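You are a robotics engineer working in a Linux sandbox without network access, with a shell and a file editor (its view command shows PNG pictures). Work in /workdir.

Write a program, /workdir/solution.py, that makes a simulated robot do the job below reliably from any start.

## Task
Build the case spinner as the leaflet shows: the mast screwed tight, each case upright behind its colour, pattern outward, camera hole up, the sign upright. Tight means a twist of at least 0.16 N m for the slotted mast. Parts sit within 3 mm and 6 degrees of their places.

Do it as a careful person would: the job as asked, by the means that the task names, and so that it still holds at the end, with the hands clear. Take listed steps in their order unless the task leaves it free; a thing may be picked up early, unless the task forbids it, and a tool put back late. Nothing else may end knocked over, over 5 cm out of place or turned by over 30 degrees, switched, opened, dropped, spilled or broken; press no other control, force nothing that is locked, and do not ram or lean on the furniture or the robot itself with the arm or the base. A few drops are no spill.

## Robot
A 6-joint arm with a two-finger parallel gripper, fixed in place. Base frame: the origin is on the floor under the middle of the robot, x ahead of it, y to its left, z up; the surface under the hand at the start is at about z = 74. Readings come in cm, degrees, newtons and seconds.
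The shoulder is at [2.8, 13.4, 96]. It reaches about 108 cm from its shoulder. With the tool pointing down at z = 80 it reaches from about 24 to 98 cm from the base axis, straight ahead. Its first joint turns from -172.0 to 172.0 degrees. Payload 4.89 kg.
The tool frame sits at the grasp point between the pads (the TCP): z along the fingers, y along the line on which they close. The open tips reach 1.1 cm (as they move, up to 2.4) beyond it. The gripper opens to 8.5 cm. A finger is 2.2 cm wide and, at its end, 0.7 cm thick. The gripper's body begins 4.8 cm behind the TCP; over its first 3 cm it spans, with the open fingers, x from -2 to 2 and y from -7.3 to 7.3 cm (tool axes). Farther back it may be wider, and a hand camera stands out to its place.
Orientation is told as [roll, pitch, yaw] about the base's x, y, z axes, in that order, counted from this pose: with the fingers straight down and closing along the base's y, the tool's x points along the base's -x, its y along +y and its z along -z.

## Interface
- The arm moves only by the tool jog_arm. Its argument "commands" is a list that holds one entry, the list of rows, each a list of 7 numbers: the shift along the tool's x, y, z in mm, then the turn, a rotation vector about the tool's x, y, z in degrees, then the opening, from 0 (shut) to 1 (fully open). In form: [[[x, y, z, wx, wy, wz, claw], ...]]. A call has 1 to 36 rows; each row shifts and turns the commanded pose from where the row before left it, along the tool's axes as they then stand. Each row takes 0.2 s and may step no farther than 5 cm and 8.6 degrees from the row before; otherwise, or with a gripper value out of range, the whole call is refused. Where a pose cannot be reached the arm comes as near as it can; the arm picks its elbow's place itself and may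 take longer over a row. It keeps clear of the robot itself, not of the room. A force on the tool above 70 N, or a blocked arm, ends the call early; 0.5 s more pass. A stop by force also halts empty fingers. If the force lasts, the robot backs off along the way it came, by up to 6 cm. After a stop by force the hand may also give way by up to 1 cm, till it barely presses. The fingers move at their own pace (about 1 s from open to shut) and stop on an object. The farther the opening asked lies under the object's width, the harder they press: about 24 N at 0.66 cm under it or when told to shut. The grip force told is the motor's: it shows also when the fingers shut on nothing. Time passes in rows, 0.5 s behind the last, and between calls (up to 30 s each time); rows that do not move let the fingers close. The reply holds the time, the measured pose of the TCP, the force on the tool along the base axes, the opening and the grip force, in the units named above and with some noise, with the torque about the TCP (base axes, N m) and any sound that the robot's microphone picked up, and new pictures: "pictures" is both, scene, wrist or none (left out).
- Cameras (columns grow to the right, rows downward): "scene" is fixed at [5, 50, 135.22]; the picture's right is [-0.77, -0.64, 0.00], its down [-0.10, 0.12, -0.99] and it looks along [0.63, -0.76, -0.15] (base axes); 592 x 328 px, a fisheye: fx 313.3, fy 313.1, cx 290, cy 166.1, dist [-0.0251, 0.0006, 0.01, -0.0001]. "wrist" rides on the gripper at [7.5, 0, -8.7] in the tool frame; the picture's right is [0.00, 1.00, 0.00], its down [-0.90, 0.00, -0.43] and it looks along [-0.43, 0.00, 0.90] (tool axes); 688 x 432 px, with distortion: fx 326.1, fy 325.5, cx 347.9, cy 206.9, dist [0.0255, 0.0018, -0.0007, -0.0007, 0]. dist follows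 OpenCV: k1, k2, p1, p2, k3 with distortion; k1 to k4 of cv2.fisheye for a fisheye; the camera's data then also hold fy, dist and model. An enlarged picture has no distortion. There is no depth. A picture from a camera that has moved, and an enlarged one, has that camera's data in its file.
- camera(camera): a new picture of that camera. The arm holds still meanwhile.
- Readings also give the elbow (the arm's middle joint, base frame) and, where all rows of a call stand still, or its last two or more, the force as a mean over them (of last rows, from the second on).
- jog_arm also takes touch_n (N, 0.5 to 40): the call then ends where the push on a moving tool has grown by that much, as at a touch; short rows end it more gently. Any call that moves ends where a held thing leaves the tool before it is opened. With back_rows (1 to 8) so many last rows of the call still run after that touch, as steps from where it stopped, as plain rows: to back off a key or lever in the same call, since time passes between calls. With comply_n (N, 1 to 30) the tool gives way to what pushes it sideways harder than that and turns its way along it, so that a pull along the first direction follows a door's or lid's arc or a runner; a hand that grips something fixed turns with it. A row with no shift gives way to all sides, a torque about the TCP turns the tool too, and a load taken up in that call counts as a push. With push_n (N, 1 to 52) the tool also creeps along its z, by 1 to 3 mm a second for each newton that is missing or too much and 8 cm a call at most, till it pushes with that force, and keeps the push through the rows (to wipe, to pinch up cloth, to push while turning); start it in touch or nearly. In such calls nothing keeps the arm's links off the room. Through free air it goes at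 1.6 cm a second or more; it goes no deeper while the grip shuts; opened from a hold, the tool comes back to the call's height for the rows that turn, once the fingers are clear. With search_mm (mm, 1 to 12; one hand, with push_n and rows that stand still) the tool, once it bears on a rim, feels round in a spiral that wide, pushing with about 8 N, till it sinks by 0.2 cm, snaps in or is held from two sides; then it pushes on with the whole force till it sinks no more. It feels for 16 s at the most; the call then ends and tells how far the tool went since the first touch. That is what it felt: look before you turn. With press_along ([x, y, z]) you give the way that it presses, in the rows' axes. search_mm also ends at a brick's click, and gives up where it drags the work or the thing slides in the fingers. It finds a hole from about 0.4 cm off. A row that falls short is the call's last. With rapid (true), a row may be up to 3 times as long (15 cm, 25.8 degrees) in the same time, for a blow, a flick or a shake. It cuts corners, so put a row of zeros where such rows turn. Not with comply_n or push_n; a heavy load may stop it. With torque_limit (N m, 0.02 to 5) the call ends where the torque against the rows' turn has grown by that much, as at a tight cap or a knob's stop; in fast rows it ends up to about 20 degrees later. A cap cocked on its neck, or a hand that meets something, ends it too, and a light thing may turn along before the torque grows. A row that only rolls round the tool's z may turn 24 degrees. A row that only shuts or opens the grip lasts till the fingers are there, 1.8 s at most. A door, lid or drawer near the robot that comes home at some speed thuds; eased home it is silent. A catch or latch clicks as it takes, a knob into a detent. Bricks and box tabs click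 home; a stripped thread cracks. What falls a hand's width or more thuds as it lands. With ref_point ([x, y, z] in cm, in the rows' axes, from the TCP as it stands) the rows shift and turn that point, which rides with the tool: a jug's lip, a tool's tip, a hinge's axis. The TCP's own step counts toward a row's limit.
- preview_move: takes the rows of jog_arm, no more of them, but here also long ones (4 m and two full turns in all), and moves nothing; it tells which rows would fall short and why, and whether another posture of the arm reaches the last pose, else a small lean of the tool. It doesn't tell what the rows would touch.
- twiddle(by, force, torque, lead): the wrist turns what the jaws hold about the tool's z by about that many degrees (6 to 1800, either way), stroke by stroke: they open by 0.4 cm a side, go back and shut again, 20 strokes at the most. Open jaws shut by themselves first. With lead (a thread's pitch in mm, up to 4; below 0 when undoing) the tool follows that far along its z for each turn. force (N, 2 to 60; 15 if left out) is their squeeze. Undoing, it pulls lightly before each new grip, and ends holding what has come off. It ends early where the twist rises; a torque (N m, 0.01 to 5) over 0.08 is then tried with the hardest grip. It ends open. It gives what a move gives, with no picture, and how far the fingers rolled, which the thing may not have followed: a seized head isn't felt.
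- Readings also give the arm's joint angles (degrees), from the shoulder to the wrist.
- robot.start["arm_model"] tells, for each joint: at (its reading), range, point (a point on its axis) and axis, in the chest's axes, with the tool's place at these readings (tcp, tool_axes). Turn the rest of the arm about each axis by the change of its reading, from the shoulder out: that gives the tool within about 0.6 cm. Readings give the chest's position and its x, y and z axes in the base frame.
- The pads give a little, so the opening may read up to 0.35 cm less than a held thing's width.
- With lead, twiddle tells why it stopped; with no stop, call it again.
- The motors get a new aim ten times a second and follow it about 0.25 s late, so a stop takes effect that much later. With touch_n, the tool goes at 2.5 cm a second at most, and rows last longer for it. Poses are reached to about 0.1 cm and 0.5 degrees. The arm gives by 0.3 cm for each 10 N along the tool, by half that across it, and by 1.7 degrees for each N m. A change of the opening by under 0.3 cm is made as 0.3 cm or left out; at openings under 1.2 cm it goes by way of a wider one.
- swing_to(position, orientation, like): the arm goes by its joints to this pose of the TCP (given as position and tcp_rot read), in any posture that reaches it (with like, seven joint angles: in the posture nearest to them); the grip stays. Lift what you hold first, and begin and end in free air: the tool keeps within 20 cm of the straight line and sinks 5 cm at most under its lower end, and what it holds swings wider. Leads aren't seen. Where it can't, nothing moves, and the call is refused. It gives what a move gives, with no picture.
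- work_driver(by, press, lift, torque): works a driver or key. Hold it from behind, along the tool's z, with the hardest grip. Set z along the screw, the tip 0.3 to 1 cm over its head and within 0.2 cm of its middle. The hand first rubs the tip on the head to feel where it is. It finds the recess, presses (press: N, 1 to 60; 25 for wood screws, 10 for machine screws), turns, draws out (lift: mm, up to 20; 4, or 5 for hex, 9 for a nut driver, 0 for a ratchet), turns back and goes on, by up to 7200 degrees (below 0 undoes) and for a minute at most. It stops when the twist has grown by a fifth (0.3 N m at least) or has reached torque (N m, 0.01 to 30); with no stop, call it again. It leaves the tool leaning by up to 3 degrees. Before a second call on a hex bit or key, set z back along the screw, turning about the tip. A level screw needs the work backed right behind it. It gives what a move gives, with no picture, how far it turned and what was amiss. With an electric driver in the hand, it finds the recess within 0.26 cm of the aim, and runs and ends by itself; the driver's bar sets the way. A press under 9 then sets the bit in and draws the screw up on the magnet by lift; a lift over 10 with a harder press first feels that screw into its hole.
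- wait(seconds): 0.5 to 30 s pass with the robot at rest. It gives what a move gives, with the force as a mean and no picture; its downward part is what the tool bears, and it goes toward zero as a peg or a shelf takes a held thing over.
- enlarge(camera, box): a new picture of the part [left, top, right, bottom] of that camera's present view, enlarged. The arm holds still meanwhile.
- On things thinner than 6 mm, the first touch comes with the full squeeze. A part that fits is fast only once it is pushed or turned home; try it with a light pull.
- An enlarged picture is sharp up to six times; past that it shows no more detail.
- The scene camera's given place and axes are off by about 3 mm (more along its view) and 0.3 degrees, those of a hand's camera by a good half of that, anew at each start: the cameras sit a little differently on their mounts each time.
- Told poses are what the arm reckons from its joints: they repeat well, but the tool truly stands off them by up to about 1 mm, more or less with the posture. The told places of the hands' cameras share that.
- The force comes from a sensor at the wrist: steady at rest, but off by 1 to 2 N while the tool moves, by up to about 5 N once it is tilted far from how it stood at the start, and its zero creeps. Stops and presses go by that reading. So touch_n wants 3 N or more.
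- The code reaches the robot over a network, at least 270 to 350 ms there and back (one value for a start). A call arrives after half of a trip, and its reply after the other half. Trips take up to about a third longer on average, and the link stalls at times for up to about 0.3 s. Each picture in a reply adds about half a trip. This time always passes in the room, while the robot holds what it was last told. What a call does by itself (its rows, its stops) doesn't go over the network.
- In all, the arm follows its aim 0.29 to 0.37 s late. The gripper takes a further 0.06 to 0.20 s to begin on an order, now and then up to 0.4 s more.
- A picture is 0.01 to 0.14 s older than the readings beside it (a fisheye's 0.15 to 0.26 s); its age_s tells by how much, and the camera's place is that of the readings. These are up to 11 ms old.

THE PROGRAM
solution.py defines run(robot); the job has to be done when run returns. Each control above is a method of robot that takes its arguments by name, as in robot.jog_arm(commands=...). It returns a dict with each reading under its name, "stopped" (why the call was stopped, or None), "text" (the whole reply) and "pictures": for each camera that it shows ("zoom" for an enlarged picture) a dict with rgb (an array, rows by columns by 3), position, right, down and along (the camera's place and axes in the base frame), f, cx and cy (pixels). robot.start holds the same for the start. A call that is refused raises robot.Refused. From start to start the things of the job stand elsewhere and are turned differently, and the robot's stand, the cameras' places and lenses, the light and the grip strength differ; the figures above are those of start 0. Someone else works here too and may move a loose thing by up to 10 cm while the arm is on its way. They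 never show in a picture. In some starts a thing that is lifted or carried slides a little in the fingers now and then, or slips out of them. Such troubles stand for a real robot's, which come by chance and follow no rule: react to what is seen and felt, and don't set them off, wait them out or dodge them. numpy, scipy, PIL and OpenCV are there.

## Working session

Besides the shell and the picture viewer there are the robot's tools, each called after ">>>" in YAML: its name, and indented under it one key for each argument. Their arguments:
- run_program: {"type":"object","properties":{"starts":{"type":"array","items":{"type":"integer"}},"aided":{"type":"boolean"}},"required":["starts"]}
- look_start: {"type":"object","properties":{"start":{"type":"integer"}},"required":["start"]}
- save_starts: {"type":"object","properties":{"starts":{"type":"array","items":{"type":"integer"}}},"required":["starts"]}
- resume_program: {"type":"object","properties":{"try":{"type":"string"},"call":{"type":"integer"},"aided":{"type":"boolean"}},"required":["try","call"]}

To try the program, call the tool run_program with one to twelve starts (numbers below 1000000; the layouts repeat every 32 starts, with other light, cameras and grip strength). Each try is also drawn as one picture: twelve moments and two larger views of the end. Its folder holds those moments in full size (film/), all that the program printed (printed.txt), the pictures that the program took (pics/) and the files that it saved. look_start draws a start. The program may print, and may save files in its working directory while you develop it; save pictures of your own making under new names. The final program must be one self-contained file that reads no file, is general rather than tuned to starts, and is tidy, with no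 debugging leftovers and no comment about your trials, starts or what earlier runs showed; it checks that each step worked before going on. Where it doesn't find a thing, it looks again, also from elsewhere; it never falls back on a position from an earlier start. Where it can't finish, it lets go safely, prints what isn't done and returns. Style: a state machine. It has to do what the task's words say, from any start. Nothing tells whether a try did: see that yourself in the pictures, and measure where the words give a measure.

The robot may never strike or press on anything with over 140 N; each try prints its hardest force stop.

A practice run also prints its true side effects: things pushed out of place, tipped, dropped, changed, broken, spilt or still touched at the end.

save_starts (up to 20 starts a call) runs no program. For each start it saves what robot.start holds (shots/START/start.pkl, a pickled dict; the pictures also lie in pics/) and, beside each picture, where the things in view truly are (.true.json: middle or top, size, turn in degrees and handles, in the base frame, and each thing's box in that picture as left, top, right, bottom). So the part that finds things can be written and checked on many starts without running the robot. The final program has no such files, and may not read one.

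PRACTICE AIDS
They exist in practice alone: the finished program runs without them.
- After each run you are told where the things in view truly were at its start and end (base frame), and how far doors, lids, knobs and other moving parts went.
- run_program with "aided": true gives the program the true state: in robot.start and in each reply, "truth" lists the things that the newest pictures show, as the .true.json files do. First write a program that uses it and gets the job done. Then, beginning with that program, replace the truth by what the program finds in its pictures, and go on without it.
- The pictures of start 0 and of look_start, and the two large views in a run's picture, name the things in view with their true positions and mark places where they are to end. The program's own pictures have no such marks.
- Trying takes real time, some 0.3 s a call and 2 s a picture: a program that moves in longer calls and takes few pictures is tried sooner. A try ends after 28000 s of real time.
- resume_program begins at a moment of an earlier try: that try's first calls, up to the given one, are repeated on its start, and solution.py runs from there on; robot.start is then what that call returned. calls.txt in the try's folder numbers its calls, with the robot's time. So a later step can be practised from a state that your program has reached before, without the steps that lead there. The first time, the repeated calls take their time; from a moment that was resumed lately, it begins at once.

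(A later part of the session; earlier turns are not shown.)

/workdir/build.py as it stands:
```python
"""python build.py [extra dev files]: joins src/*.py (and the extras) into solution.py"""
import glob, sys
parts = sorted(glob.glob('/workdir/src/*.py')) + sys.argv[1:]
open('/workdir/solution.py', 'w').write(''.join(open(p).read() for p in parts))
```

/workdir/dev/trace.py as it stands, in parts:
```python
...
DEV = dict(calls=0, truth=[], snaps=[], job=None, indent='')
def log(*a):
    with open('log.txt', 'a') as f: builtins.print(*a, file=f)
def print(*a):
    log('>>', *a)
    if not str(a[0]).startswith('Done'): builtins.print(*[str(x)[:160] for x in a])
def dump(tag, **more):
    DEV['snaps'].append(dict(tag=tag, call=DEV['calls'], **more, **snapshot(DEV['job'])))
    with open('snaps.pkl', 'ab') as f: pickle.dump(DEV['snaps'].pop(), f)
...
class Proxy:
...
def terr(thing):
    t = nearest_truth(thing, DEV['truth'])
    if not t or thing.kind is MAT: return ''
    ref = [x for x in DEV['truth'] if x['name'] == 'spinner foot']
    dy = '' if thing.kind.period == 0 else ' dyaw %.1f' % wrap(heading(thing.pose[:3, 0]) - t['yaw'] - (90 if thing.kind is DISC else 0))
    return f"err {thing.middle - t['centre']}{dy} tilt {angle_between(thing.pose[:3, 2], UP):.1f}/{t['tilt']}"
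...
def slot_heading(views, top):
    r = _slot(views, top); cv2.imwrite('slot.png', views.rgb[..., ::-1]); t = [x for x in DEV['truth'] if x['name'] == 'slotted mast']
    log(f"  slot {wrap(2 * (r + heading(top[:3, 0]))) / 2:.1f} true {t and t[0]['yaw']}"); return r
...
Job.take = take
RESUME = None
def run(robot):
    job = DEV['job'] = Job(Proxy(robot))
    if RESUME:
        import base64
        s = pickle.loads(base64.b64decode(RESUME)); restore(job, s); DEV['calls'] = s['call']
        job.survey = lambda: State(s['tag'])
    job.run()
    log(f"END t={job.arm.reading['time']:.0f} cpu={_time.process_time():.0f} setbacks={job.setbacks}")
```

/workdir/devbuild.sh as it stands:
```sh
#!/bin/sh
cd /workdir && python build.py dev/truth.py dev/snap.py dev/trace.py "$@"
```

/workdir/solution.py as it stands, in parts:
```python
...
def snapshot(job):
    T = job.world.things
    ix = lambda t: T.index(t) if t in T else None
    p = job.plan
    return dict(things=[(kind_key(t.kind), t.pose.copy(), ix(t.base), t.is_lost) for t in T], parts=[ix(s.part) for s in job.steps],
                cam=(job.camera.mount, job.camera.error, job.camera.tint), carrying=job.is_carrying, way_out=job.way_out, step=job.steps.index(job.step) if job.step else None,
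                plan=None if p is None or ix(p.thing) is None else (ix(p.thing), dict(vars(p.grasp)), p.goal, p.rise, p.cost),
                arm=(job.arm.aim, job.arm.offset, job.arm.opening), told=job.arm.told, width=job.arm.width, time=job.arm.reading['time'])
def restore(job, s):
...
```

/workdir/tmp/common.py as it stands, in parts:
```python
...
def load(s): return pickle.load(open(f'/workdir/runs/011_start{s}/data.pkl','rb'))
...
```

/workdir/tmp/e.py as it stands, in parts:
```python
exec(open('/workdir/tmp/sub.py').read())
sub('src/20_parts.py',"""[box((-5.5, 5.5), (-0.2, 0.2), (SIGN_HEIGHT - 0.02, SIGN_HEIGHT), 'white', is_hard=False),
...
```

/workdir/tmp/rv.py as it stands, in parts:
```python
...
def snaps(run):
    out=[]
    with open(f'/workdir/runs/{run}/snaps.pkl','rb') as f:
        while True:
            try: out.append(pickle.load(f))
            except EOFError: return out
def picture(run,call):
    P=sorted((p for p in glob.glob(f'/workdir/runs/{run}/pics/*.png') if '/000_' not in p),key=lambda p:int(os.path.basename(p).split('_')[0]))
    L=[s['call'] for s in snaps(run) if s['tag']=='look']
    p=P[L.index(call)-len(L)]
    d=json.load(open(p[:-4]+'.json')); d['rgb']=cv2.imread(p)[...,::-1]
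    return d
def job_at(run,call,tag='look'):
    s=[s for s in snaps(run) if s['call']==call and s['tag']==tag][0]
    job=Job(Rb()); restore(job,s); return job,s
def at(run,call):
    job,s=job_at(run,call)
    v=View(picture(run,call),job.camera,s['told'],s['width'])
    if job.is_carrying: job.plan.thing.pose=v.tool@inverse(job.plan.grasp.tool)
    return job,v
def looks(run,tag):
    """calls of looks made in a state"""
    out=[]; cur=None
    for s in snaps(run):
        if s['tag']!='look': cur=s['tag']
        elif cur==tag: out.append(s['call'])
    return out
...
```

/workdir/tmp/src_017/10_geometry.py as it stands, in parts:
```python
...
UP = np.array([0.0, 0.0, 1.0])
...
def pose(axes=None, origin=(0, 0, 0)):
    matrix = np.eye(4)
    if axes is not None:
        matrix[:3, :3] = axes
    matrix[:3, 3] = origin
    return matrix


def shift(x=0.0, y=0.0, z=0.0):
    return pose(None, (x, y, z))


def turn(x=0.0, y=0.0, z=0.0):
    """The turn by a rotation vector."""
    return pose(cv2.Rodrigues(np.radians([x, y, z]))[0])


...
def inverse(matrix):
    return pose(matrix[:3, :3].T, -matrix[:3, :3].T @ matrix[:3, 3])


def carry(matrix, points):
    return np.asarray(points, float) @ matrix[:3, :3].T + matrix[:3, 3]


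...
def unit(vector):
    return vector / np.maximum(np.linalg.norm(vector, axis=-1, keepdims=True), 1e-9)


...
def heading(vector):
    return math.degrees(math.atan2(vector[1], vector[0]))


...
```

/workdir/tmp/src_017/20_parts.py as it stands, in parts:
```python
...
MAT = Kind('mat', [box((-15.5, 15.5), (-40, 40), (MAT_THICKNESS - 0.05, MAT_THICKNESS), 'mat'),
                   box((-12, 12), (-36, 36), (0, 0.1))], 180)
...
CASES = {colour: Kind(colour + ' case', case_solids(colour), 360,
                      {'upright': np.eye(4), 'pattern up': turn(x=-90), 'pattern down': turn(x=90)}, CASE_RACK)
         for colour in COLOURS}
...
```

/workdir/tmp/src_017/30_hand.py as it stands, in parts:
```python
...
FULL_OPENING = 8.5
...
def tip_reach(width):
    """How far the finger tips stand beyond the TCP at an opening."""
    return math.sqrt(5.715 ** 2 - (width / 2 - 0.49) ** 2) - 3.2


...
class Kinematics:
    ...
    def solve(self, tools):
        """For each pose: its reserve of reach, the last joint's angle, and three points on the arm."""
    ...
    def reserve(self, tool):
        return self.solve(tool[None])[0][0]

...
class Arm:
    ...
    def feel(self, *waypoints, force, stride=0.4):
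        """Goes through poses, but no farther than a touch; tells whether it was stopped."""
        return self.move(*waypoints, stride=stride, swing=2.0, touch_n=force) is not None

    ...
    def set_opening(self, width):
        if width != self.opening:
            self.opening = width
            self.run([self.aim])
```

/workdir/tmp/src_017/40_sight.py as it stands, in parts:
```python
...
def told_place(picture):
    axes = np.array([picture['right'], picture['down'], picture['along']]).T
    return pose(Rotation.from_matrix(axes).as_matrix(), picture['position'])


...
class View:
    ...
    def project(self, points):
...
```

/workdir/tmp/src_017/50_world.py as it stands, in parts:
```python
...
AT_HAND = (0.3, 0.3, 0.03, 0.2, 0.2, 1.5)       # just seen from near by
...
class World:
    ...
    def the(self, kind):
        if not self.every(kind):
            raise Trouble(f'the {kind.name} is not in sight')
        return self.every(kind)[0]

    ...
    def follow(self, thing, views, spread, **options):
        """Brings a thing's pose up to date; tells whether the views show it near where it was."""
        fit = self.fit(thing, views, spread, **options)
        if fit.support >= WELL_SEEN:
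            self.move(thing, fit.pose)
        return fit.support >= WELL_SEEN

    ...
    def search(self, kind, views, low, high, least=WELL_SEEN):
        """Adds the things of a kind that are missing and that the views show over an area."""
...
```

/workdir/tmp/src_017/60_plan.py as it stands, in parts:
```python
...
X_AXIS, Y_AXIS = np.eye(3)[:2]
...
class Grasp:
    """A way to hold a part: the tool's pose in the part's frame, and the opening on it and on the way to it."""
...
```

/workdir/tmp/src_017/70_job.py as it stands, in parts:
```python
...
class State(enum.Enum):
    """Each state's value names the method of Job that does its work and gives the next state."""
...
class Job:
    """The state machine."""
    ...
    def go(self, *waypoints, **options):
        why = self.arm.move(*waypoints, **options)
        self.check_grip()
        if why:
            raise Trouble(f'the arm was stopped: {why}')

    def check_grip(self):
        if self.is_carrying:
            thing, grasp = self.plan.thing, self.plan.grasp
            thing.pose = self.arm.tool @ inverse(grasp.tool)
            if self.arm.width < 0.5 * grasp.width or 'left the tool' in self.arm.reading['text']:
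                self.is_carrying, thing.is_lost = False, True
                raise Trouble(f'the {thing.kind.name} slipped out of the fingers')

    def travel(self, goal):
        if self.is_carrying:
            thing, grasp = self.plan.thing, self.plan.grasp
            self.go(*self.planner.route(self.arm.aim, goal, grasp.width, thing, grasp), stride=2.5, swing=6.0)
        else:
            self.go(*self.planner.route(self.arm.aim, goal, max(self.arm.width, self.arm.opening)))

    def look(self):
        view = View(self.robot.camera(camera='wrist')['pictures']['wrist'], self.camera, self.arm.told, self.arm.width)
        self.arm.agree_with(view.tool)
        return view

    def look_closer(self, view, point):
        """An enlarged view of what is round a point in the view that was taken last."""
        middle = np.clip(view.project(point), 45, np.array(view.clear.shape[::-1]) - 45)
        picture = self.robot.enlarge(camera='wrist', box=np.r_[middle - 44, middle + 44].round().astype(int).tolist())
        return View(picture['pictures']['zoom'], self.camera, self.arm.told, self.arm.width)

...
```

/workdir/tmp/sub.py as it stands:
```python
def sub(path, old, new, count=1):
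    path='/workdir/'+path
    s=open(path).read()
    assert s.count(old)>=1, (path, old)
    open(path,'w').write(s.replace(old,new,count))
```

```bash
cd /workdir && cat > tmp/mk.py <<'EOF'
"""mk.py RUN CALL TAG: writes dev/resume.py"""
import sys,pickle,base64,os
run,call,tag=sys.argv[1],int(sys.argv[2]),sys.argv[3]
S=[]
with open(f'/workdir/runs/{run}/snaps.pkl','rb') as f:
    while True:
        try: S.append(pickle.load(f))
        except EOFError: break
s=[s for s in S if s['call']==call and s['tag']==tag][0]
st=S[0].get('start')
if st is None:
    st=pickle.load(open(f"/workdir/shots/{run.split('start')[1]}/start.pkl",'rb'))
    st={k:v for k,v in st.items() if k not in('truth',)}
    st['pictures']={c:{k:v for k,v in p.items() if k!='rgb'} for c,p in st['pictures'].items()}
s['start']=st
open('/workdir/dev/resume.py','w').write('RESUME = %r\n'%base64.b64encode(pickle.dumps(s)).decode())
EOF
python - <<'EOF'
exec(open('/workdir/tmp/sub.py').read())
sub('/workdir/dev/trace.py','''    job = DEV['job'] = Job(Proxy(robot))
    if RESUME:
        import base64
        s = pickle.loads(base64.b64decode(RESUME)); restore(job, s); DEV['calls'] = s['call']
        job.survey = lambda: State(s['tag'])
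    job.run()
''','''    proxy = Proxy(robot)
    if RESUME:
        import base64
        s = pickle.loads(base64.b64decode(RESUME)); proxy.start = s['start']
    job = DEV['job'] = Job(proxy)
    st = {k: v for k, v in proxy.start.items() if k != 'truth'}
    st['pictures'] = {c: {k: v for k, v in p.items() if k != 'rgb'} for c, p in st['pictures'].items()}
    dump('start', start=st)
    if RESUME:
        restore(job, s); DEV['calls'] = s['call']; job.arm.reading = robot.start
        job.survey = lambda: (PRELUDE and PRELUDE(job)) or State(s['tag'])
    job.run()
''')
sub('/workdir/dev/trace.py','RESUME = None','RESUME = PRELUDE = None')
sub('/workdir/dev/trace.py',"cv2.imwrite('slot.png', views.rgb[..., ::-1]); ","")
EOF
grep -n -B12 -A14 "SLID" runs/017_start137/log.txt | head -60 | cut -c1-220; head -5 runs/017_start137/calls.txt; cat start0/pics/000_scene.json
```

```text
284->> Done: the orange case in its holder
285-CHOOSE call=344 t=956 cpu=65
286-  plan the blue case in its holder cost=2.8 from [90.98 43.45 82.23] upright att=[29.98 -2.31 90.12] to att=[ 14.8  -26.    29.59] tcp=[ 3.91  0.   14.94] w=1.14 open=3.1
287-REACH call=344 t=956 cpu=65
288-  fit[348] blue case SEATED s=0.90 n=197 d=[-0.11 -0.03 -0.13] r=[-0.1 -0.3  0.1] err [ 0.2   0.08 -0.21] dyaw -0.2 tilt 3.2/93
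289-  at pick: err [ 0.21 -0.07 -0.08] dyaw -0.3 tilt 3.3/93
290-TAKE call=348 t=965 cpu=65
291-    [351] jog_arm t=975 p=[90.25, 39.58, 89.63] F=[0.2, -0.7, 1.1] w=3.19  
292-  fit[352] blue case AT_HAND s=0.84 n=202 d=[-0.1  -0.02  0.  ] r=[-0.1 -0.  -0.3] err [ 0.21  0.03 -0.08] dyaw -0.6 tilt 3.2/93
293-  width 1.17
294-CARRY call=356 t=983 cpu=65
295-LOWER call=357 t=989 cpu=65
296:  grip[358] w=1.17 firm 0.40 d=[-0.03 -0.    0.01] r=[ 1.2 -0.1 -0.7] | SLID 0.62 d=[0.25 0.   0.43] r=[ 0. 12. -0.] | true [ 2.67 -0.16  0.3 ] tilt 92
297-  fit[358] disc ON_THE_POST s=0.59 n=45 d=[-0.06 -0.05 -0.  ] r=[-0.  -0.  -2.2] err [ 0.14 -0.07  0.  ] dyaw -2.6 tilt 0.1/0
298-  fit[358] disc ON_THE_POST s=0.02 n=27 d=[ 0.03  0.03 -0.  ] r=[0.  0.  3.9] err [5.53 1.47 0.  ] dyaw 6.0 tilt 0.0/0
299-  fit[358] disc ON_THE_POST s=0.31 n=65 d=[-0.22 -0.01  0.  ] r=[-0.   0.  -1.1] err [12.19  4.78  0.  ] dyaw 1.1 tilt 0.0/0
300:  grip[360] w=1.17 firm 0.47 d=[ 0. -0.  0.] r=[ 1.6  0.  -1.6] | SLID 0.79 d=[0.2  0.   0.22] r=[0. 8. 0.] | true [ 0.6  -0.22  0.18] tilt 93
301-  fit[360] disc ON_THE_POST s=0.77 n=30 d=[-0.03  0.01  0.  ] r=[-0.  -0.  -0.9] err [ 0.14 -0.1   0.  ] dyaw -3.5 tilt 0.1/0
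302-  grip[362] w=1.17 firm 0.27 d=[-0.04 -0.07  0.  ] r=[ 0.8 -0.1 -0.4] | slid 0.76 d=[0. 0. 0.] r=[-0.  -0.5 -0. ] | true [-0.73 -0.2   0.37] tilt 92
303-  fit[362] disc ON_THE_POST s=0.65 n=15 d=[ 0.02 -0.02  0.  ] r=[0.  0.  3.3] err [ 0.15 -0.08  0.  ] dyaw -0.1 tilt 0.1/0
304-  grip[364] w=1.17 firm 0.31 d=[-0.04 -0.06  0.  ] r=[ 1.  -0.1 -1. ] | slid 0.74 d=[-0.15  0.   -0.13] r=[0.  3.5 0. ] | true [-0.76 -0.25  0.27] tilt 92
305-  fit[364] disc ON_THE_POST s=0.62 n=13 d=[-0.03 -0.01  0.  ] r=[-0.   0.   0.7] err [ 0.17 -0.1   0.  ] dyaw 0.5 tilt 0.1/0
306-  fit[364] disc ON_THE_POST s=0.08 n=5 d=[ 0.01  0.02 -0.  ] r=[-0.  0. -0.] err [12.13  4.42  0.  ] dyaw -7.3 tilt 0.0/0
307-  fit[364] disc ON_THE_POST s=0.06 n=14 d=[-0.02 -0.05  0.  ] r=[-0.  -0.   5.5] err [8.71 2.43 0.  ] dyaw 7.6 tilt 0.0/0
308-    [366] jog_arm t=1006 p=[72.97, 14.46, 95.59] F=[-0.7, -0.6, 2.7] w=1.17 stopped in row 19: TOUCH 
309-  height 1.70 off=[-0.33  0.48]
310-  grip[367] w=1.17 firm 0.35 d=[-0.02 -0.06  0.  ] r=[ 0.7 -0.  -1.4] | slid 0.77 d=[-0.08  0.   -0.06] r=[-0.  2. -0.] | true [-0.77 -0.16  0.37] tilt 91
311-  height 1.70 off=[-0.26  0.54]
312-  grip[369] w=1.17 firm 0.33 d=[-0.04 -0.06  0.  ] r=[ 0.8 -0.1 -1. ] | slid 0.75 d=[-0.15  0.   -0.13] r=[0.  3.5 0. ] | true [-0.74 -0.15  0.38] tilt 91
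313-  fit[369] disc ON_THE_POST s=0.50 n=8 d=[ 0.   -0.02  0.  ] r=[-0.  -0.   0.1] err [ 0.19 -0.09  0.  ] dyaw 1.6 tilt 0.1/0
314-  fit[369] disc ON_THE_POST s=0.05 n=5 d=[ 0.03  0.06 -0.  ] r=[-0.   0.   0.1] err [12.11  4.39  0.  ] dyaw 3.3 tilt 0.0/0
1 1.9 s jog_arm
2 2.3 s camera
3 6.6 s jog_arm
4 6.9 s camera
5 11.0 s jog_arm
{"position": [5.0, 50.0, 135.22], "right": [-0.7674, -0.6411, 0.0], "down": [-0.0967, 0.1157, -0.9886], "along": [0.6338, -0.7586, -0.1508], "f": 313.3, "cx": 290.0, "cy": 166.1, "fy": 313.1, "dist": [-0.0251, 0.0006, 0.01, -0.0001], "model": "fisheye", "age_s": 0.25}Traceback (most recent call last):
  File "<stdin>", line 2, in <module>
  File "<string>", line 3, in sub
FileNotFoundError: [Errno 2] No such file or directory: '/workdir//workdir/dev/trace.py'
```

```bash
cd /workdir && python - <<'EOF'
exec(open('/workdir/tmp/sub.py').read())
sub('dev/trace.py','''    job = DEV['job'] = Job(Proxy(robot))
    if RESUME:
        import base64
        s = pickle.loads(base64.b64decode(RESUME)); restore(job, s); DEV['calls'] = s['call']
        job.survey = lambda: State(s['tag'])
    job.run()
''','''    proxy = Proxy(robot)
    if RESUME:
        import base64
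        s = pickle.loads(base64.b64decode(RESUME)); proxy.start = s['start']
    job = DEV['job'] = Job(proxy)
    st = {k: v for k, v in proxy.start.items() if k != 'truth'}
    st['pictures'] = {c: {k: v for k, v in p.items() if k != 'rgb'} for c, p in st['pictures'].items()}
    dump('start', start=st)
    if RESUME:
        restore(job, s); DEV['calls'] = s['call']; job.arm.reading = robot.start
        job.survey = lambda: (PRELUDE and PRELUDE(job)) or State(s['tag'])
    job.run()
''')
sub('dev/trace.py','RESUME = None','RESUME = PRELUDE = None')
sub('dev/trace.py',"cv2.imwrite('slot.png', views.rgb[..., ::-1]); ","")
EOF
cat > dev/x1.py <<'EOF'

def PRELUDE(job):
    out = []
    sc = job.robot.start['pictures']['scene']
    eye = told_place(sc)
    def pix(p):
        l = carry(inverse(eye), p); r = np.hypot(*l[:2]); th = math.atan2(r, l[2])
        return np.array([sc['cx'], sc['cy']]) + sc['f'] * th * l[:2] / r
    def zoom(p, half):
        m = pix(p)
        r = job.robot.enlarge(camera='scene', box=np.r_[m - half, m + half].round().astype(int).tolist())
        out.append(dict(pic=r['pictures']['zoom'], truth=r.get('truth'), told=job.arm.told, width=job.arm.width, snap=snapshot(job)))
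    job.check_grip()
    th = job.plan.thing
    zoom(th.middle - 4 * UP, 70)
    zoom(th.middle, 45)
    start = job.arm.aim
    for yaw in (45, 90):
        mid = th.middle
        goal = shift(*mid) @ shift(-8, 0, 8) @ turn(z=yaw) @ shift(*-mid) @ start
        if job.arm.kinematics.reserve(goal) < 0: goal = shift(*mid) @ shift(-8, 0, 8) @ turn(z=-yaw) @ shift(*-mid) @ start
        job.travel(goal)
        zoom(th.middle, 45)
        job.travel(start)
    pickle.dump(out, open('zooms.pkl', 'wb'))
    return State.END
EOF
python tmp/mk.py 017_start137 357 lower && ./devbuild.sh dev/resume.py dev/x1.py
```

```text
(no output)
```

>>> resume_program:
  try: "017_start137"
  call: 357
  aided: true

```text
start 137: the program ran to its end; ended at 1014 s after 8 calls; force stops 0; side effects: designer blue is still touched; picture: runs/019_start137/film.png
truly, at the start (base frame, cm): wide bearing ring middle [66.4, 14.5, 75.2], turned 175.0 degrees; small collar middle [80.0, 22.4, 75.2], turned 79.0 degrees; case holder middle [67.8, -17.4, 77.8], turned 125.0 degrees; orange flower case middle [90.8, 31.5, 82.3], turned -90.0 degrees; case holder middle [75.2, -7.5, 77.8], turned -4.0 degrees; green star case middle [90.8, -20.5, 82.3], turned -90.0 degrees; case holder middle [60.8, -16.3, 77.0], turned -90.0 degrees; blue dragon case middle [90.8, 43.5, 82.3], turned -90.0 degrees; case holder middle [78.0, -23.0, 77.8], turned -58.0 degrees; pink dotted case middle [90.8, -8.5, 82.3], turned -90.0 degrees; spinner disc middle [72.8, 41.0, 76.1], turned 55.0 degrees; shop sign middle [83.0, -16.5, 77.8], turned -90.0 degrees; slotted mast middle [83.0, -2.5, 82.7], turned -90.0 degrees; spinner foot middle [79.5, 11.5, 78.4], turned -90.0 degrees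; spinner work mat middle [79.5, 11.5, 75.6], turned -90.0 degrees
truly, at the end (base frame, cm): small collar middle [79.5, 11.5, 79.9], turned -9.0 degrees; case holder middle [76.5, 16.1, 80.4], turned -146.0 degrees; orange flower case middle [82.8, 6.5, 85.8], turned 34.0 degrees; case holder middle [82.7, 6.7, 80.3], turned 34.0 degrees; green star case middle [84.6, 15.0, 85.8], turned 124.0 degrees; case holder middle [84.3, 14.8, 80.3], turned 124.0 degrees; blue dragon case middle [74.3, 15.6, 90.2], turned -153.0 degrees; case holder middle [74.8, 8.2, 80.3], turned -56.0 degrees; pink dotted case middle [74.5, 8.0, 85.8], turned -56.0 degrees; spinner disc middle [79.5, 11.5, 78.2], turned 34.0 degrees; shop sign middle [83.0, -16.5, 77.8], turned -90.0 degrees; slotted mast middle [79.5, 11.5, 88.4], turned -90.0 degrees; spinner work mat middle [79.5, 11.5, 75.6], turned -90.0 degrees; leaflet middle [109.0, 11.5, 87.3], turned -90.0 degrees
```

```bash
cd /workdir && python - <<'EOF'
exec(open('tmp/common.py').read())
Z=pickle.load(open('runs/019_start137/zooms.pkl','rb'))
for z in Z: print(z['pic']['rgb'].shape,{k:v for k,v in z['pic'].items() if k!='rgb'})
ims=[cv2.resize(z['pic']['rgb'][...,::-1],(480,480)) for z in Z]
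cv2.imwrite('tmp/a.png',np.vstack([np.hstack(ims[:2]),np.hstack(ims[2:])]))
EOF
```

```text
(592, 592, 3) {'position': array([  5.  , -50.  , 151.22]), 'right': array([1.  , 0.06, 0.  ]), 'down': array([ 0.04, -0.69, -0.72]), 'along': array([-0.04,  0.72, -0.69]), 'f': 671.6, 'cx': -345.5, 'cy': 275.6, 'age_s': 0.213}
(592, 592, 3) {'position': array([  5.  , -50.  , 151.22]), 'right': array([1.  , 0.06, 0.  ]), 'down': array([ 0.04, -0.69, -0.72]), 'along': array([-0.04,  0.72, -0.69]), 'f': 1075.5, 'cx': -693.6, 'cy': 310.9, 'age_s': 0.192}
(592, 592, 3) {'position': array([  5.  , -50.  , 151.22]), 'right': array([1.  , 0.06, 0.  ]), 'down': array([ 0.04, -0.69, -0.72]), 'along': array([-0.04,  0.72, -0.69]), 'f': 1102.4, 'cx': -672.0, 'cy': 404.7, 'age_s': 0.215}
(592, 592, 3) {'position': array([  5.  , -50.  , 151.22]), 'right': array([1.  , 0.06, 0.  ]), 'down': array([ 0.04, -0.69, -0.72]), 'along': array([-0.04,  0.72, -0.69]), 'f': 1092.4, 'cx': -670.8, 'cy': 413.4, 'age_s': 0.213}
```

View /workdir/tmp/a.png

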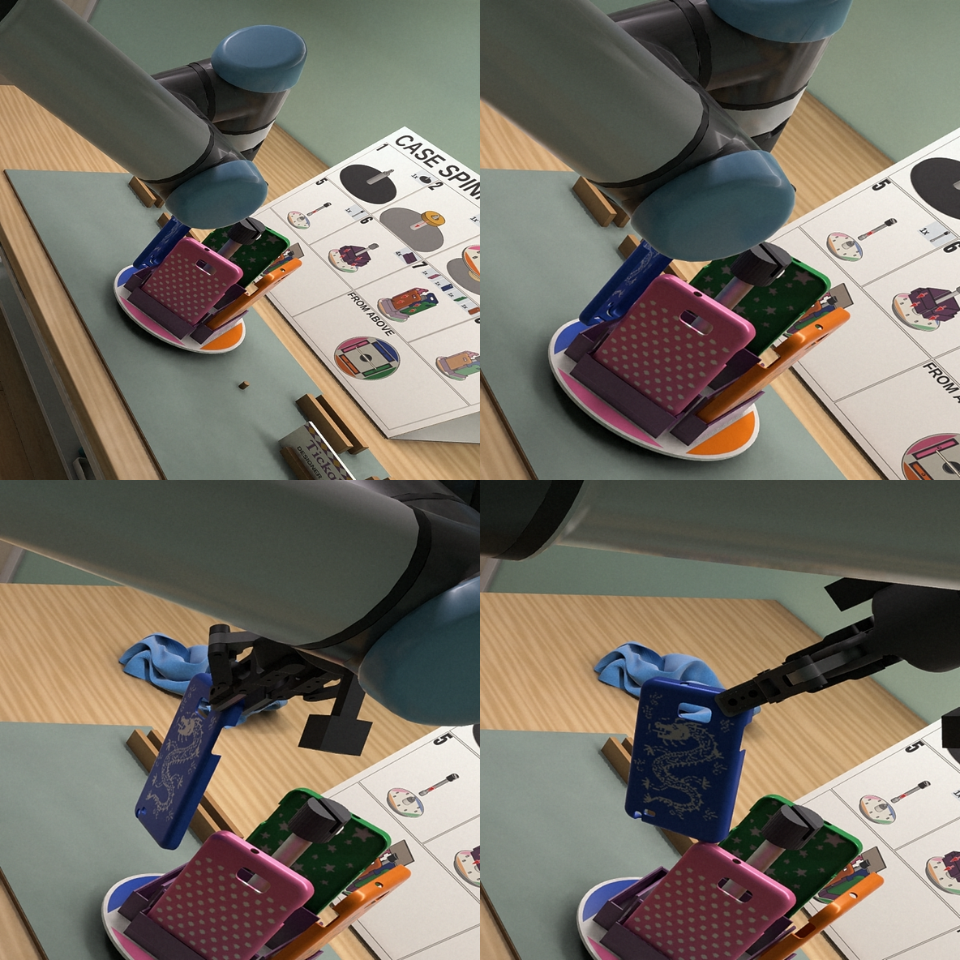

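```bash
cd /workdir && python - <<'EOF'
import pickle,glob,collections,numpy as np
C=collections.Counter()
for p in sorted(glob.glob('shots/*/start.pkl')):
    s=pickle.load(open(p,'rb')); c=s['pictures']['scene']
    C[(tuple(np.round(c['position']).astype(int).tolist()),tuple(np.round(c['along'],1).tolist()),c.get('model'),c['rgb'].shape[:2])]+=1
for k,v in C.items(): print(k,v)
EOF
grep -n "call=" runs/017_start130/log.txt | sed -n '/call=3[5-9]/p' | head -14 | cut -c1-40 | tr '\n' ';'; python - <<'EOF'
exec(open('/workdir/tmp/rv.py').read().split("if __name__")[0])
print(looks('017_start130','search')[:8], looks('017_start130','take'))
j,s=job_at('017_start130',376,'choose')
for t in j.world.things: print(t.kind.name,t.middle,t.rest,round(heading(t.pose[:3,0])),t.is_lost)
EOF
```

```text
((5, 50, 135), (0.6, -0.8, -0.2), 'fisheye', (328, 592)) 1
((5, 50, 135), (0.2, -0.9, -0.4), 'fisheye', (328, 592)) 1
((22, -50, 151), (0.8, 0.0, -0.6), 'fisheye', (328, 592)) 1
((40, -50, 135), (0.2, 0.8, -0.6), 'fisheye', (328, 592)) 1
((5, -50, 135), (-0.1, 0.8, -0.6), 'fisheye', (328, 592)) 1
((5, -50, 151), (0.8, 0.3, -0.5), 'fisheye', (328, 592)) 1
((40, 50, 135), (0.3, -0.8, -0.5), 'fisheye', (328, 592)) 1
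((40, -50, 151), (0.7, 0.3, -0.7), 'fisheye', (328, 592)) 1
((22, 50, 133), (0.3, -0.9, -0.2), 'fisheye', (328, 592)) 1
((5, -50, 151), (-0.0, 0.7, -0.7), 'fisheye', (328, 592)) 1
((40, 65, 135), (0.4, -0.1, -0.9), 'fisheye', (328, 592)) 1
((5, 65, 149), (0.8, 0.1, -0.6), 'fisheye', (328, 592)) 1
((22, 50, 151), (0.3, -0.6, -0.7), 'fisheye', (328, 592)) 1
((5, 50, 135), (0.9, -0.0, -0.5), 'fisheye', (328, 592)) 1
((5, 65, 151), (-0.0, -0.8, -0.6), 'fisheye', (328, 592)) 1
((5, -65, 135), (0.8, -0.1, -0.5), 'fisheye', (328, 592)) 1
((40, 65, 151), (0.8, -0.3, -0.6), 'fisheye', (328, 592)) 1
((5, -50, 135), (1.0, -0.1, -0.2), 'fisheye', (328, 592)) 1
((22, 65, 149), (-0.3, -0.7, -0.7), 'fisheye', (328, 592)) 1
((22, -50, 151), (0.8, 0.3, -0.6), 'fisheye', (328, 592)) 1
((40, 65, 133), (0.6, -0.8, -0.2), 'fisheye', (328, 592)) 1
((40, 65, 135), (0.6, -0.3, -0.7), 'fisheye', (328, 592)) 1
((40, 65, 151), (0.4, -0.9, -0.3), 'fisheye', (328, 592)) 1
((40, 50, 135), (0.6, -0.7, -0.2), 'fisheye', (328, 592)) 1
((22, 65, 151), (-0.1, -0.8, -0.6), 'fisheye', (328, 592)) 1
((40, 50, 133), (0.6, -0.1, -0.8), 'fisheye', (328, 592)) 1
((40, -50, 135), (0.7, 0.1, -0.7), 'fisheye', (328, 592)) 1
((40, -50, 133), (0.8, 0.2, -0.5), 'fisheye', (328, 592)) 1
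((22, 65, 149), (0.8, -0.4, -0.3), 'fisheye', (328, 592)) 1
((22, 50, 133), (0.9, 0.1, -0.4), 'fisheye', (328, 592)) 1
((40, 50, 135), (0.3, -0.1, -0.9), 'fisheye', (328, 592)) 1
((5, -50, 151), (0.5, 0.1, -0.9), 'fisheye', (328, 592)) 1
((40, 65, 135), (0.6, -0.8, -0.2), 'fisheye', (328, 592)) 1
((22, -50, 151), (-0.1, 0.8, -0.6), 'fisheye', (328, 592)) 1
((5, 50, 135), (0.8, -0.6, -0.1), 'fisheye', (328, 592)) 1
((40, 65, 135), (0.7, -0.0, -0.7), 'fisheye', (328, 592)) 1
((40, 65, 151), (0.5, -0.8, -0.2), 'fisheye', (328, 592)) 1
((5, 65, 151), (-0.1, -0.5, -0.8), 'fisheye', (328, 592)) 1
((40, 65, 135), (0.8, -0.6, -0.1), 'fisheye', (328, 592)) 1
((5, 50, 151), (-0.0, -0.8, -0.6), 'fisheye', (328, 592)) 1
((40, 65, 135), (0.3, -1.0, -0.1), 'fisheye', (328, 592)) 1
14:LOWER call=35 t=97 cpu=28;290:LOWER call=350 t=924 cpu=51;297:RELEASE call=355 t=936 cpu=52;298:CHECK call=358 t=941 cpu=52;302:CHOOSE call=363 t=950 cpu=52;304:REACH call=363 t=950 cpu=52;307:TAKE call=367 t=957 cpu=52;311:CARRY call=375 t=974 cpu=52;314:RECOVER call=376 t=978 cpu=53;315:CHOOSE call=377 t=980 cpu=53;316:SEARCH call=377 t=980 cpu=53;318:CHOOSE call=384 t=997 cpu=54;319:REVIEW call=384 t=997 cpu=54;321:CHOOSE call=390 t=1009 cpu=55;[380, 382, 384, 392, 394, 396, 404, 406] [32, 57, 83, 107, 127, 147, 174, 199, 223, 247, 267, 291, 294, 317, 320, 344, 347, 371, 374]Traceback (most recent call last):
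  File "<stdin>", line 3, in <module>
  File "<string>", line 20, in job_at
IndexError: list index out of range
```

```bash
cd /workdir && OMP_NUM_THREADS=1 python - <<'EOF'
exec(open('/workdir/tmp/rv.py').read().split("if __name__")[0])
rows=[]
for p in sorted(glob.glob('shots/*/start.pkl')):
    s=pickle.load(open(p,'rb')); c=s['pictures']['scene']; T=json.load(open(p.replace('start.pkl','pics/000_scene.true.json')))
    T=T if isinstance(T,list) else T.get('things',T)
    f=[t for t in T if t['name']=='spinner foot']
    if not f: print(p,'no foot'); continue
    f=np.array(f[0]['centre']); eye=told_place(c)
    def marg(P):
        x,y,z=carry(inverse(eye),P); m=np.array([c['cx'],c['cy']])+c['f']*math.atan2(math.hypot(x,y),z)*unit(np.array([x,y]))
        return min(m[0],m[1],592-m[0],328-m[1])*math.dist(P,c['position'])/c['f']
    sd=np.sign(c['position'][1])
    rows.append([marg(f+d) for d in ((0,0,0),(0,0,20),(-14,0,12),(-6,sd*18,10),(-6,-sd*18,10),(0,sd*18,10),(0,-sd*18,10))])
rows=np.array(rows); print(np.percentile(rows,[0,10,50],axis=0)); print(rows[:,3:].max(1).min())
j,s=job_at('017_start130',384,'choose')
for t in j.world.things: print(t.kind.name,t.middle,t.rest,round(heading(t.pose[:3,0])),t.is_lost)
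ims=[]
for c in (380,382,384):
    job,v=at('017_start130',c); t=j.world.the(CASES['blue']); m=v.project(t.middle).astype(int)
    im=picture('017_start130',c)['rgb'][...,::-1]; im=cv2.copyMakeBorder(im,100,100,100,100,0)[m[1]+20:m[1]+180,m[0]+20:m[0]+180]
    ims.append(cv2.resize(im,None,fx=2.6,fy=2.6,interpolation=cv2.INTER_CUBIC)[::-1,::-1])
cv2.imwrite('tmp/a.png',np.hstack(ims))
EOF
```

```text
shots/1044/start.pkl no foot
shots/12/start.pkl no foot
shots/15/start.pkl no foot
shots/16/start.pkl no foot
shots/18/start.pkl no foot
shots/19/start.pkl no foot
shots/21/start.pkl no foot
shots/26/start.pkl no foot
shots/29/start.pkl no foot
shots/31/start.pkl no foot
shots/52/start.pkl no foot
shots/7/start.pkl no foot
[[-8.64 -0.65 -5.06 -9.89 -7.83 -7.66 -4.57]
 [-2.46  8.08 -0.   -7.36  6.47 -4.7   9.45]
 [19.55 15.77 18.99 12.77 18.63 13.82 20.41]]
5.880517658896674
mat [74.7   6.57 74.38] upright 0 False
foot [74.64  6.51 78.37] upright 0 False
disc [74.64  6.51 78.22] upright 179 False
rack [86.11 38.48 75.99] upright -90 False
pink case [74.52  0.42 85.66] upright -1 False
rack [ 86.13 -13.53  76.  ] upright -90 False
orange case [80.75  6.39 85.65] upright 89 False
rack [86.16 26.49 76.  ] upright -90 False
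green case [74.77 12.62 85.65] upright 179 False
rack [ 86.14 -25.54  75.99] upright -90 False
holder [68.85  6.63 80.32] upright -91 False
holder [80.44  6.39 80.31] upright 89 False
holder [74.53  0.71 80.32] upright -1 False
holder [74.76 12.31 80.31] upright 179 False
mast [74.65  6.52 88.42] upright 31 False
sign [ 78.13 -21.5   77.79] upright 90 False
rack [ 78.14 -21.5   75.49] upright 90 False
ring [74.64  6.51 76.47] upright 0 False
collar [74.64  6.51 79.97] upright 60 False
blue case [62.54 26.26 75.36] pattern down -150 False
```

View /workdir/tmp/a.png

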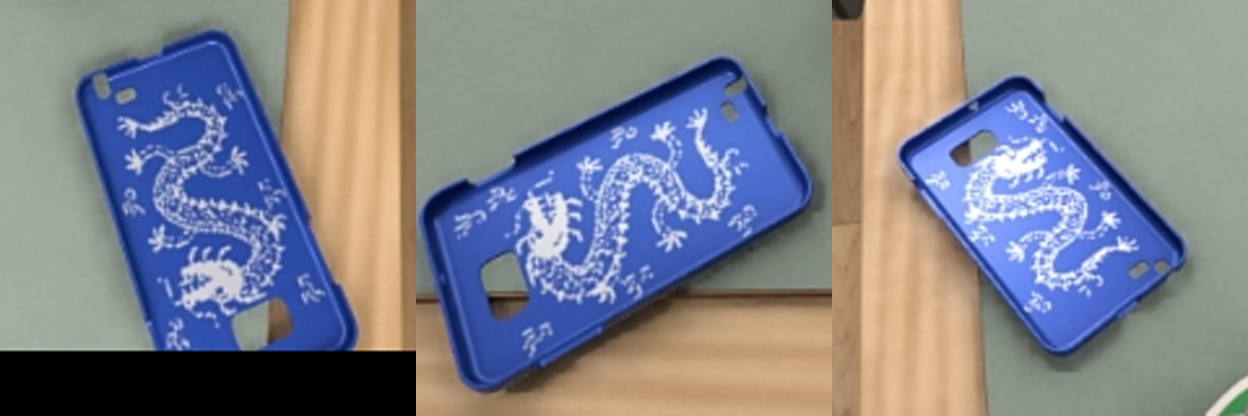

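```bash
cd /workdir && cat tmp/strip.py tmp/s1.py; OMP_NUM_THREADS=1 python - <<'EOF'
exec(open('/workdir/tmp/rv.py').read().split("if __name__")[0])
ims=[]
for run,c in (('017_start137',355),('017_start137',358),('017_start137',367),('017_start131',looks('017_start131','lower')[-1]),('017_start156',looks('017_start156','lower')[-1]),('017_start156',looks('017_start156','take')[-1])):
    try: im=picture(run,c)['rgb'][::-1,::-1,::-1][:,240:440]
    except Exception as e: print(c,e); continue
    ims.append(im)
cv2.imwrite('tmp/a.png',np.hstack(ims))
EOF
```

```text
def slid_edge_on(thing, view, others):
    """The pose of a flat part in the hand if it has slid down or swung in its own plane; otherwise None.

    The camera sees it edge-on between the fingers, as a strip: where that begins and ends tells how it hangs.
    """
    eye, tool = view.eye[:3, 3], view.tool
    across = thing.pose[:3, 1]
    ahead = unit(tool[:3, 2] - across * (tool[:3, 2] @ across))
    back = np.cross(ahead, across) * np.sign(across @ tool[:3, 1])
    origin = eye - across * ((eye - thing.middle) @ across)
    angles = np.radians(np.arange(-20, 80, 0.2))
    rays = np.outer(np.cos(angles), ahead) + np.outer(np.sin(angles), back)
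    depths = first_hits([thing], origin, rays)[0]
    depths = np.interp(angles, angles[np.isfinite(depths)], depths[np.isfinite(depths)])
    spine = origin + depths[:, None] * rays
    half = thing.kind.half[1]
    pixels = view.project(spine + np.array([-2.0, -0.4, 0.0, 0.4, 2.0])[:, None, None] * half * across)
    painted = sample(view.paint(thing.kind.solids[0].paint), pixels[1:4]).max(0)
    colours = sample(view.rgb, pixels)
    contrast = np.linalg.norm(colours[[0, 4]] - colours[2], axis=-1).min(0) / (colours[2].mean(-1) + 25)
    is_seen = (np.abs(pixels[2, :, 1] / len(view.rgb) - 0.48) < 0.475) & (first_hits(others, origin, rays)[0] > depths)
    tally = np.cumsum(is_seen * (painted * ramp(contrast, 0.05, 0.2) - (1 - painted))) * 0.2

    pivot = carry(tool, (0, 0, 1.2))
    down = -unit(UP - across * across[2])
    moves = np.array(list(itertools.product(np.arange(0, 2.6, 0.1), np.arange(-30, 30.1, 1.0))))
    poses = np.array([shift(*pivot + drop * down) @ turn(*swing * across) @ shift(*-pivot) @ thing.pose for drop, swing in moves])
    rim = thing.kind.corners * (1, 0, 1)
    rim = rim @ poses[:, :3, :3].transpose(0, 2, 1) + poses[:, None, :3, 3] - origin
    bearings = np.arctan2(rim @ back, rim @ ahead)
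    scores = np.interp(bearings.max(1), angles, tally) - np.interp(bearings.min(1), angles, tally)
    scores -= 0.2 * moves[:, 0] + 0.03 * np.abs(moves[:, 1])
    is_firm = (np.abs(moves) < (0.15, 1.5)).all(1)
    global DBG; DBG = scores.max() - scores[is_firm].max(), moves[scores.argmax()], np.diff(tally), np.degrees(angles), np.degrees(bearings[is_firm][1].min()), np.degrees(bearings[is_firm][1].max())
    return poses[scores.argmax()] if scores.max() > scores[is_firm].max() + 0.6 else None
exec(open('/workdir/tmp/rv.py').read().split("if __name__")[0])
exec(open('/workdir/tmp/strip.py').read())
L=pickle.load(open('tmp/strips.pkl','rb')); rng=np.random.default_rng(0); res=[]
for run,call,k,n,tr in L:
    if n>1 and (abs(tr[0])>.35 or abs(tr[2])>.3): continue
    job,v=at(run,call); th=job.plan.thing; others=[t for t in job.world.things if t is not th and t.kind is not MAT and not t.is_lost]
    f=job.world.fit(th,[v],GRIPPED,th,frame=v.tool,reaches=(.8,.4,.2,.1))
    r=slid_edge_on(f.thing,v,others); g=DBG
    line=f'{run[4:]}:{call} {k} true {tr} gain {g[0]:.1f} {g[1]}'
    if g[0]>.3 and (n==2 or run<'015' or k=='sign' or tr[0]>1): print('FIRM?',line, '' if r is None else (Thing(th.kind,r).middle-th.middle)@v.tool[:3,:3])
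    if abs(tr[0])>.35 or abs(tr[2])>.3 or (n==1 and run>'015' and k!='sign'): continue
    # made-up slide: the nominal is where the part was before it slid
    drop=rng.uniform(.2,2); sw=rng.uniform(-5,5) if k=='sign' else rng.uniform(0,22)
    pv=carry(v.tool,(rng.normal(0,.3),0,1.2+rng.normal(0,.3))); ax=v.tool[:3,1]
    M=shift(*pv-drop*UP)@turn(*sw*ax)@shift(*-pv); true=f.thing
    nom=Thing(th.kind,inverse(M)@th.pose)
    f2=job.world.fit(nom,[v],GRIPPED,th,frame=v.tool,reaches=(.8,.4,.2,.1))
    r=slid_edge_on(f2.thing,v,others); est=Thing(th.kind,f2.pose if r is None else r)
    est=job.world.fit(est,[v],GRIPPED,th,frame=v.tool,reaches=(.8,.4,.2,.1)).thing
    d=inverse(true.pose)@est.pose; res.append((k,r is not None,*d[:3,3],*rotation_vector(d[:3,:3])))
    if abs(d[0,3])>.45 or abs(d[2,3])>.6 or abs(d[1,3])>.15 or gap(true.pose,est.pose)[1]>4: print('  bad',line[:30],f'drop {drop:.1f} sw {sw:.0f} ->',DBG[1],f'{DBG[0]:.1f}',d[:3,3],rotation_vector(d[:3,:3]).round(1))
for sel in (lambda k:k!='sign',lambda k:k=='sign'):
    A=np.array([r[1:] for r in res if sel(r[0])],float); print(len(A),A[:,0].mean(),np.median(np.abs(A[:,1:]),0),np.percentile(np.abs(A[:,1:]),85,axis=0))
```

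View /workdir/tmp/a.png

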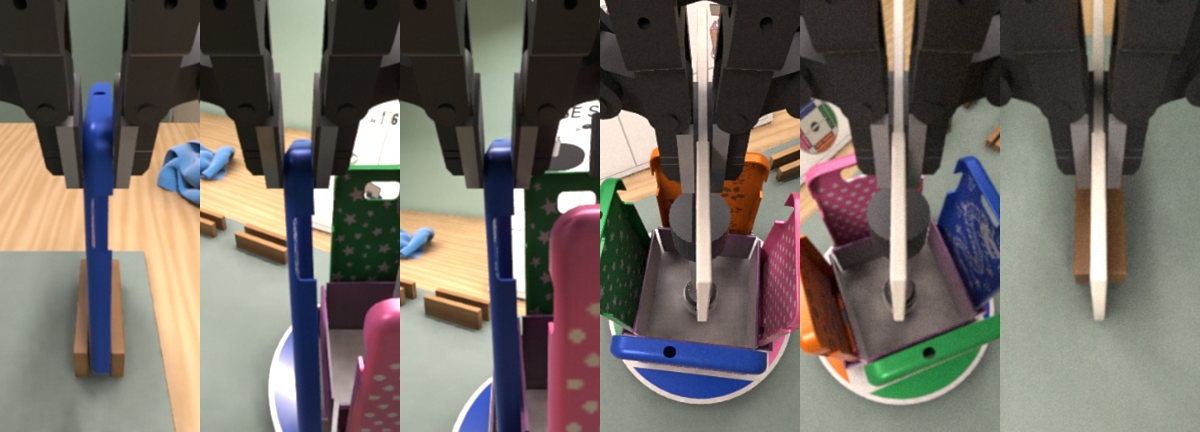

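```bash
cd /workdir && cat > dev/x2.py <<'EOF'

def drop_flat(job, spot, tilt, yaws=range(0, 360, 30)):
    th, g = job.plan.thing, job.plan.grasp
    tools = [shift(*spot) @ shift(z=1.2) @ turn(z=y) @ turn(x=tilt) @ g.tool for y in yaws]
    tool = min((t for t in tools if job.arm.kinematics.reserve(t) > 3), key=lambda t: abs(job.arm.kinematics.solve(t[None])[1][0]))
    job.travel(shift(z=4) @ tool); job.go(tool, stride=1)
    job.check_grip(); job.is_carrying = False
    job.arm.set_opening(FULL_OPENING); job.go(shift(z=10) @ job.arm.aim, stride=1)
    th.is_lost = True
    return th
EOF
cat > dev/x3.py <<'EOF'

def PRELUDE(job):
    kind = drop_flat(job, job.world.the(MAT).middle * (1, 1, 0) + (-7, 24, 74.8), -22).kind
    job.search()
    th = job.world.the(kind); log('found', th.rest, th.middle, terr(th)); dump('choose')
    def hover(tool, opening):
        job.arm.set_opening(opening); job.travel(shift(z=6) @ tool); job.go(shift(z=2) @ tool, stride=1)
        v = job.look(); job.world.follow(th, [v], AT_HAND, reaches=(0.5, 0.25, 0.12)); return v
    def best(f):
        return min((-1, 1), key=lambda s: abs(job.arm.kinematics.solve((th.pose @ f(s).tool)[None])[1][0]))
    # hole
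    f = lambda s: Grasp(np.array([0.55, 0.35, 14.2]), Y_AXIS, s * UP, 1.5, 0.7, 0)
    g = f(best(f)); v = hover(th.pose @ g.tool, 2.2); job.look_closer(v, carry(th.pose, (0.5, -0.5, 12.7)))
    job.arm.feel(th.pose @ g.tool, force=5); log('hole: tip above floor', job.arm.tool[2, 3] - tip_reach(job.arm.width) - 74.8)
    job.look(); job.go(shift(z=4) @ job.arm.aim, stride=1)
    # straddle
    f = lambda s: Grasp(np.array([0, 0.35, 6.5]), Y_AXIS, s * X_AXIS, 8.5, 0, 0)
    g = f(best(f)); hover(th.pose @ g.tool, 8.5)
    for force in (5, 8, 8):
        r = job.arm.feel(th.pose @ g.tool, force=force, stride=0.2); log('straddle: tip above floor', job.arm.tool[2, 3] - tip_reach(8.5) - 74.8, job.arm.force, job.arm.width)
        job.look()
        if not r: break
    job.arm.set_opening(0); log('width', job.arm.width); job.go(shift(z=4) @ job.arm.aim, stride=1); job.look(); log('width', job.arm.width)
    return State.END
EOF
python tmp/mk.py 017_start137 357 lower && ./devbuild.sh dev/resume.py dev/x2.py dev/x3.py
```

```text
(no output)
```

>>> resume_program:
  try: "017_start137"
  call: 357
  aided: true

```text
start 137: the program ran to its end; ended at 1050 s after 27 calls; force stops 0; side effects: designer blue is still touched; picture: runs/020_start137/film.png
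truly, at the start (base frame, cm): wide bearing ring middle [66.4, 14.5, 75.2], turned 175.0 degrees; small collar middle [80.0, 22.4, 75.2], turned 79.0 degrees; case holder middle [67.8, -17.4, 77.8], turned 125.0 degrees; orange flower case middle [90.8, 31.5, 82.3], turned -90.0 degrees; case holder middle [75.2, -7.5, 77.8], turned -4.0 degrees; green star case middle [90.8, -20.5, 82.3], turned -90.0 degrees; case holder middle [60.8, -16.3, 77.0], turned -90.0 degrees; blue dragon case middle [90.8, 43.5, 82.3], turned -90.0 degrees; case holder middle [78.0, -23.0, 77.8], turned -58.0 degrees; pink dotted case middle [90.8, -8.5, 82.3], turned -90.0 degrees; spinner disc middle [72.8, 41.0, 76.1], turned 55.0 degrees; shop sign middle [83.0, -16.5, 77.8], turned -90.0 degrees; slotted mast middle [83.0, -2.5, 82.7], turned -90.0 degrees; spinner foot middle [79.5, 11.5, 78.4], turned -90.0 degrees; spinner work mat middle [79.5, 11.5, 75.6], turned -90.0 degrees
truly, at the end (base frame, cm): case holder middle [76.7, 16.5, 80.3], turned -151.0 degrees; orange flower case middle [82.4, 6.1, 85.8], turned 29.0 degrees; case holder middle [82.3, 6.4, 80.3], turned 29.0 degrees; green star case middle [84.8, 14.5, 85.8], turned 119.0 degrees; case holder middle [84.6, 14.3, 80.3], turned 119.0 degrees; blue dragon case middle [74.3, 26.7, 80.7], turned -140.0 degrees; case holder middle [74.5, 8.6, 80.3], turned -60.0 degrees; pink dotted case middle [74.2, 8.4, 85.8], turned -60.0 degrees; spinner disc middle [79.5, 11.5, 78.2], turned 29.0 degrees; shop sign middle [83.0, -16.5, 77.8], turned -90.0 degrees; slotted mast middle [79.5, 11.5, 88.4], turned -90.0 degrees; spinner work mat middle [79.5, 11.5, 75.6], turned -90.0 degrees; leaflet middle [109.0,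 11.5, 87.3], turned -90.0 degrees
```

```bash
cd /workdir && cat runs/020_start137/log.txt | cut -c1-200; ls runs/020_start137/pics | grep png | tr '\n' ' '
```

```text
SEARCH call=361 t=1002 cpu=0
  missing [] cam [-0.09 -0.3   0.07] [-0.09  0.02  0.09]
found pattern up [74.47 26.52 76.72] err [ 0.17 -0.08  0.02] dyaw -0.7 tilt 81.2/10
  fit[371] blue case AT_HAND s=0.79 n=136 d=[-0.07 -0.   -0.02] r=[-0.1  0.9 -0.2] err [ 0.13 -0.09  0.11] dyaw -1.6 tilt 81.2/9
    [372] ['4.92 times; it has an f, cx and cy of its own']
    [373] jog_arm t=1027 p=[78.22, 21.5, 81.79] F=[0.0, -0.7, 0.9] w=2.24 stopped in row 4: TOUCH 
hole: tip above floor 4.6376690223846
  fit[379] blue case AT_HAND s=0.84 n=224 d=[0.07 0.04 0.04] r=[ 0.1 -0.8  0.1] err [ 0.18 -0.1  -0.02] dyaw -0.8 tilt 81.2/10
    [380] jog_arm t=1044 p=[73.76, 27.41, 77.24] F=[0.2, -0.4, 1.6] w=8.56  
straddle: tip above floor 1.426116536731442 [ 0.2 -0.4  1.6] 8.56
width 8.56
width 8.56
END t=1049 cpu=2 setbacks=0
410_wrist.png 412_wrist.png 414_wrist.png 418_wrist.png 419_zoom.png 421_wrist.png 427_wrist.png 429_wrist.png 432_wrist.png 
```

```bash
cd /workdir && python - <<'EOF'
import cv2,numpy as np
P=['412_wrist','419_zoom','421_wrist','427_wrist','429_wrist','432_wrist']
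ims=[]
for p in P:
    im=cv2.imread(f'runs/020_start137/pics/{p}.png')[::-1,::-1]
    im=cv2.resize(im,(432,432)) if 'zoom' in p else im[:,128:560]
    ims.append(im)
cv2.imwrite('tmp/a.png',np.vstack([np.hstack(ims[:3]),np.hstack(ims[3:])]))
EOF
```

```text
(no output)
```

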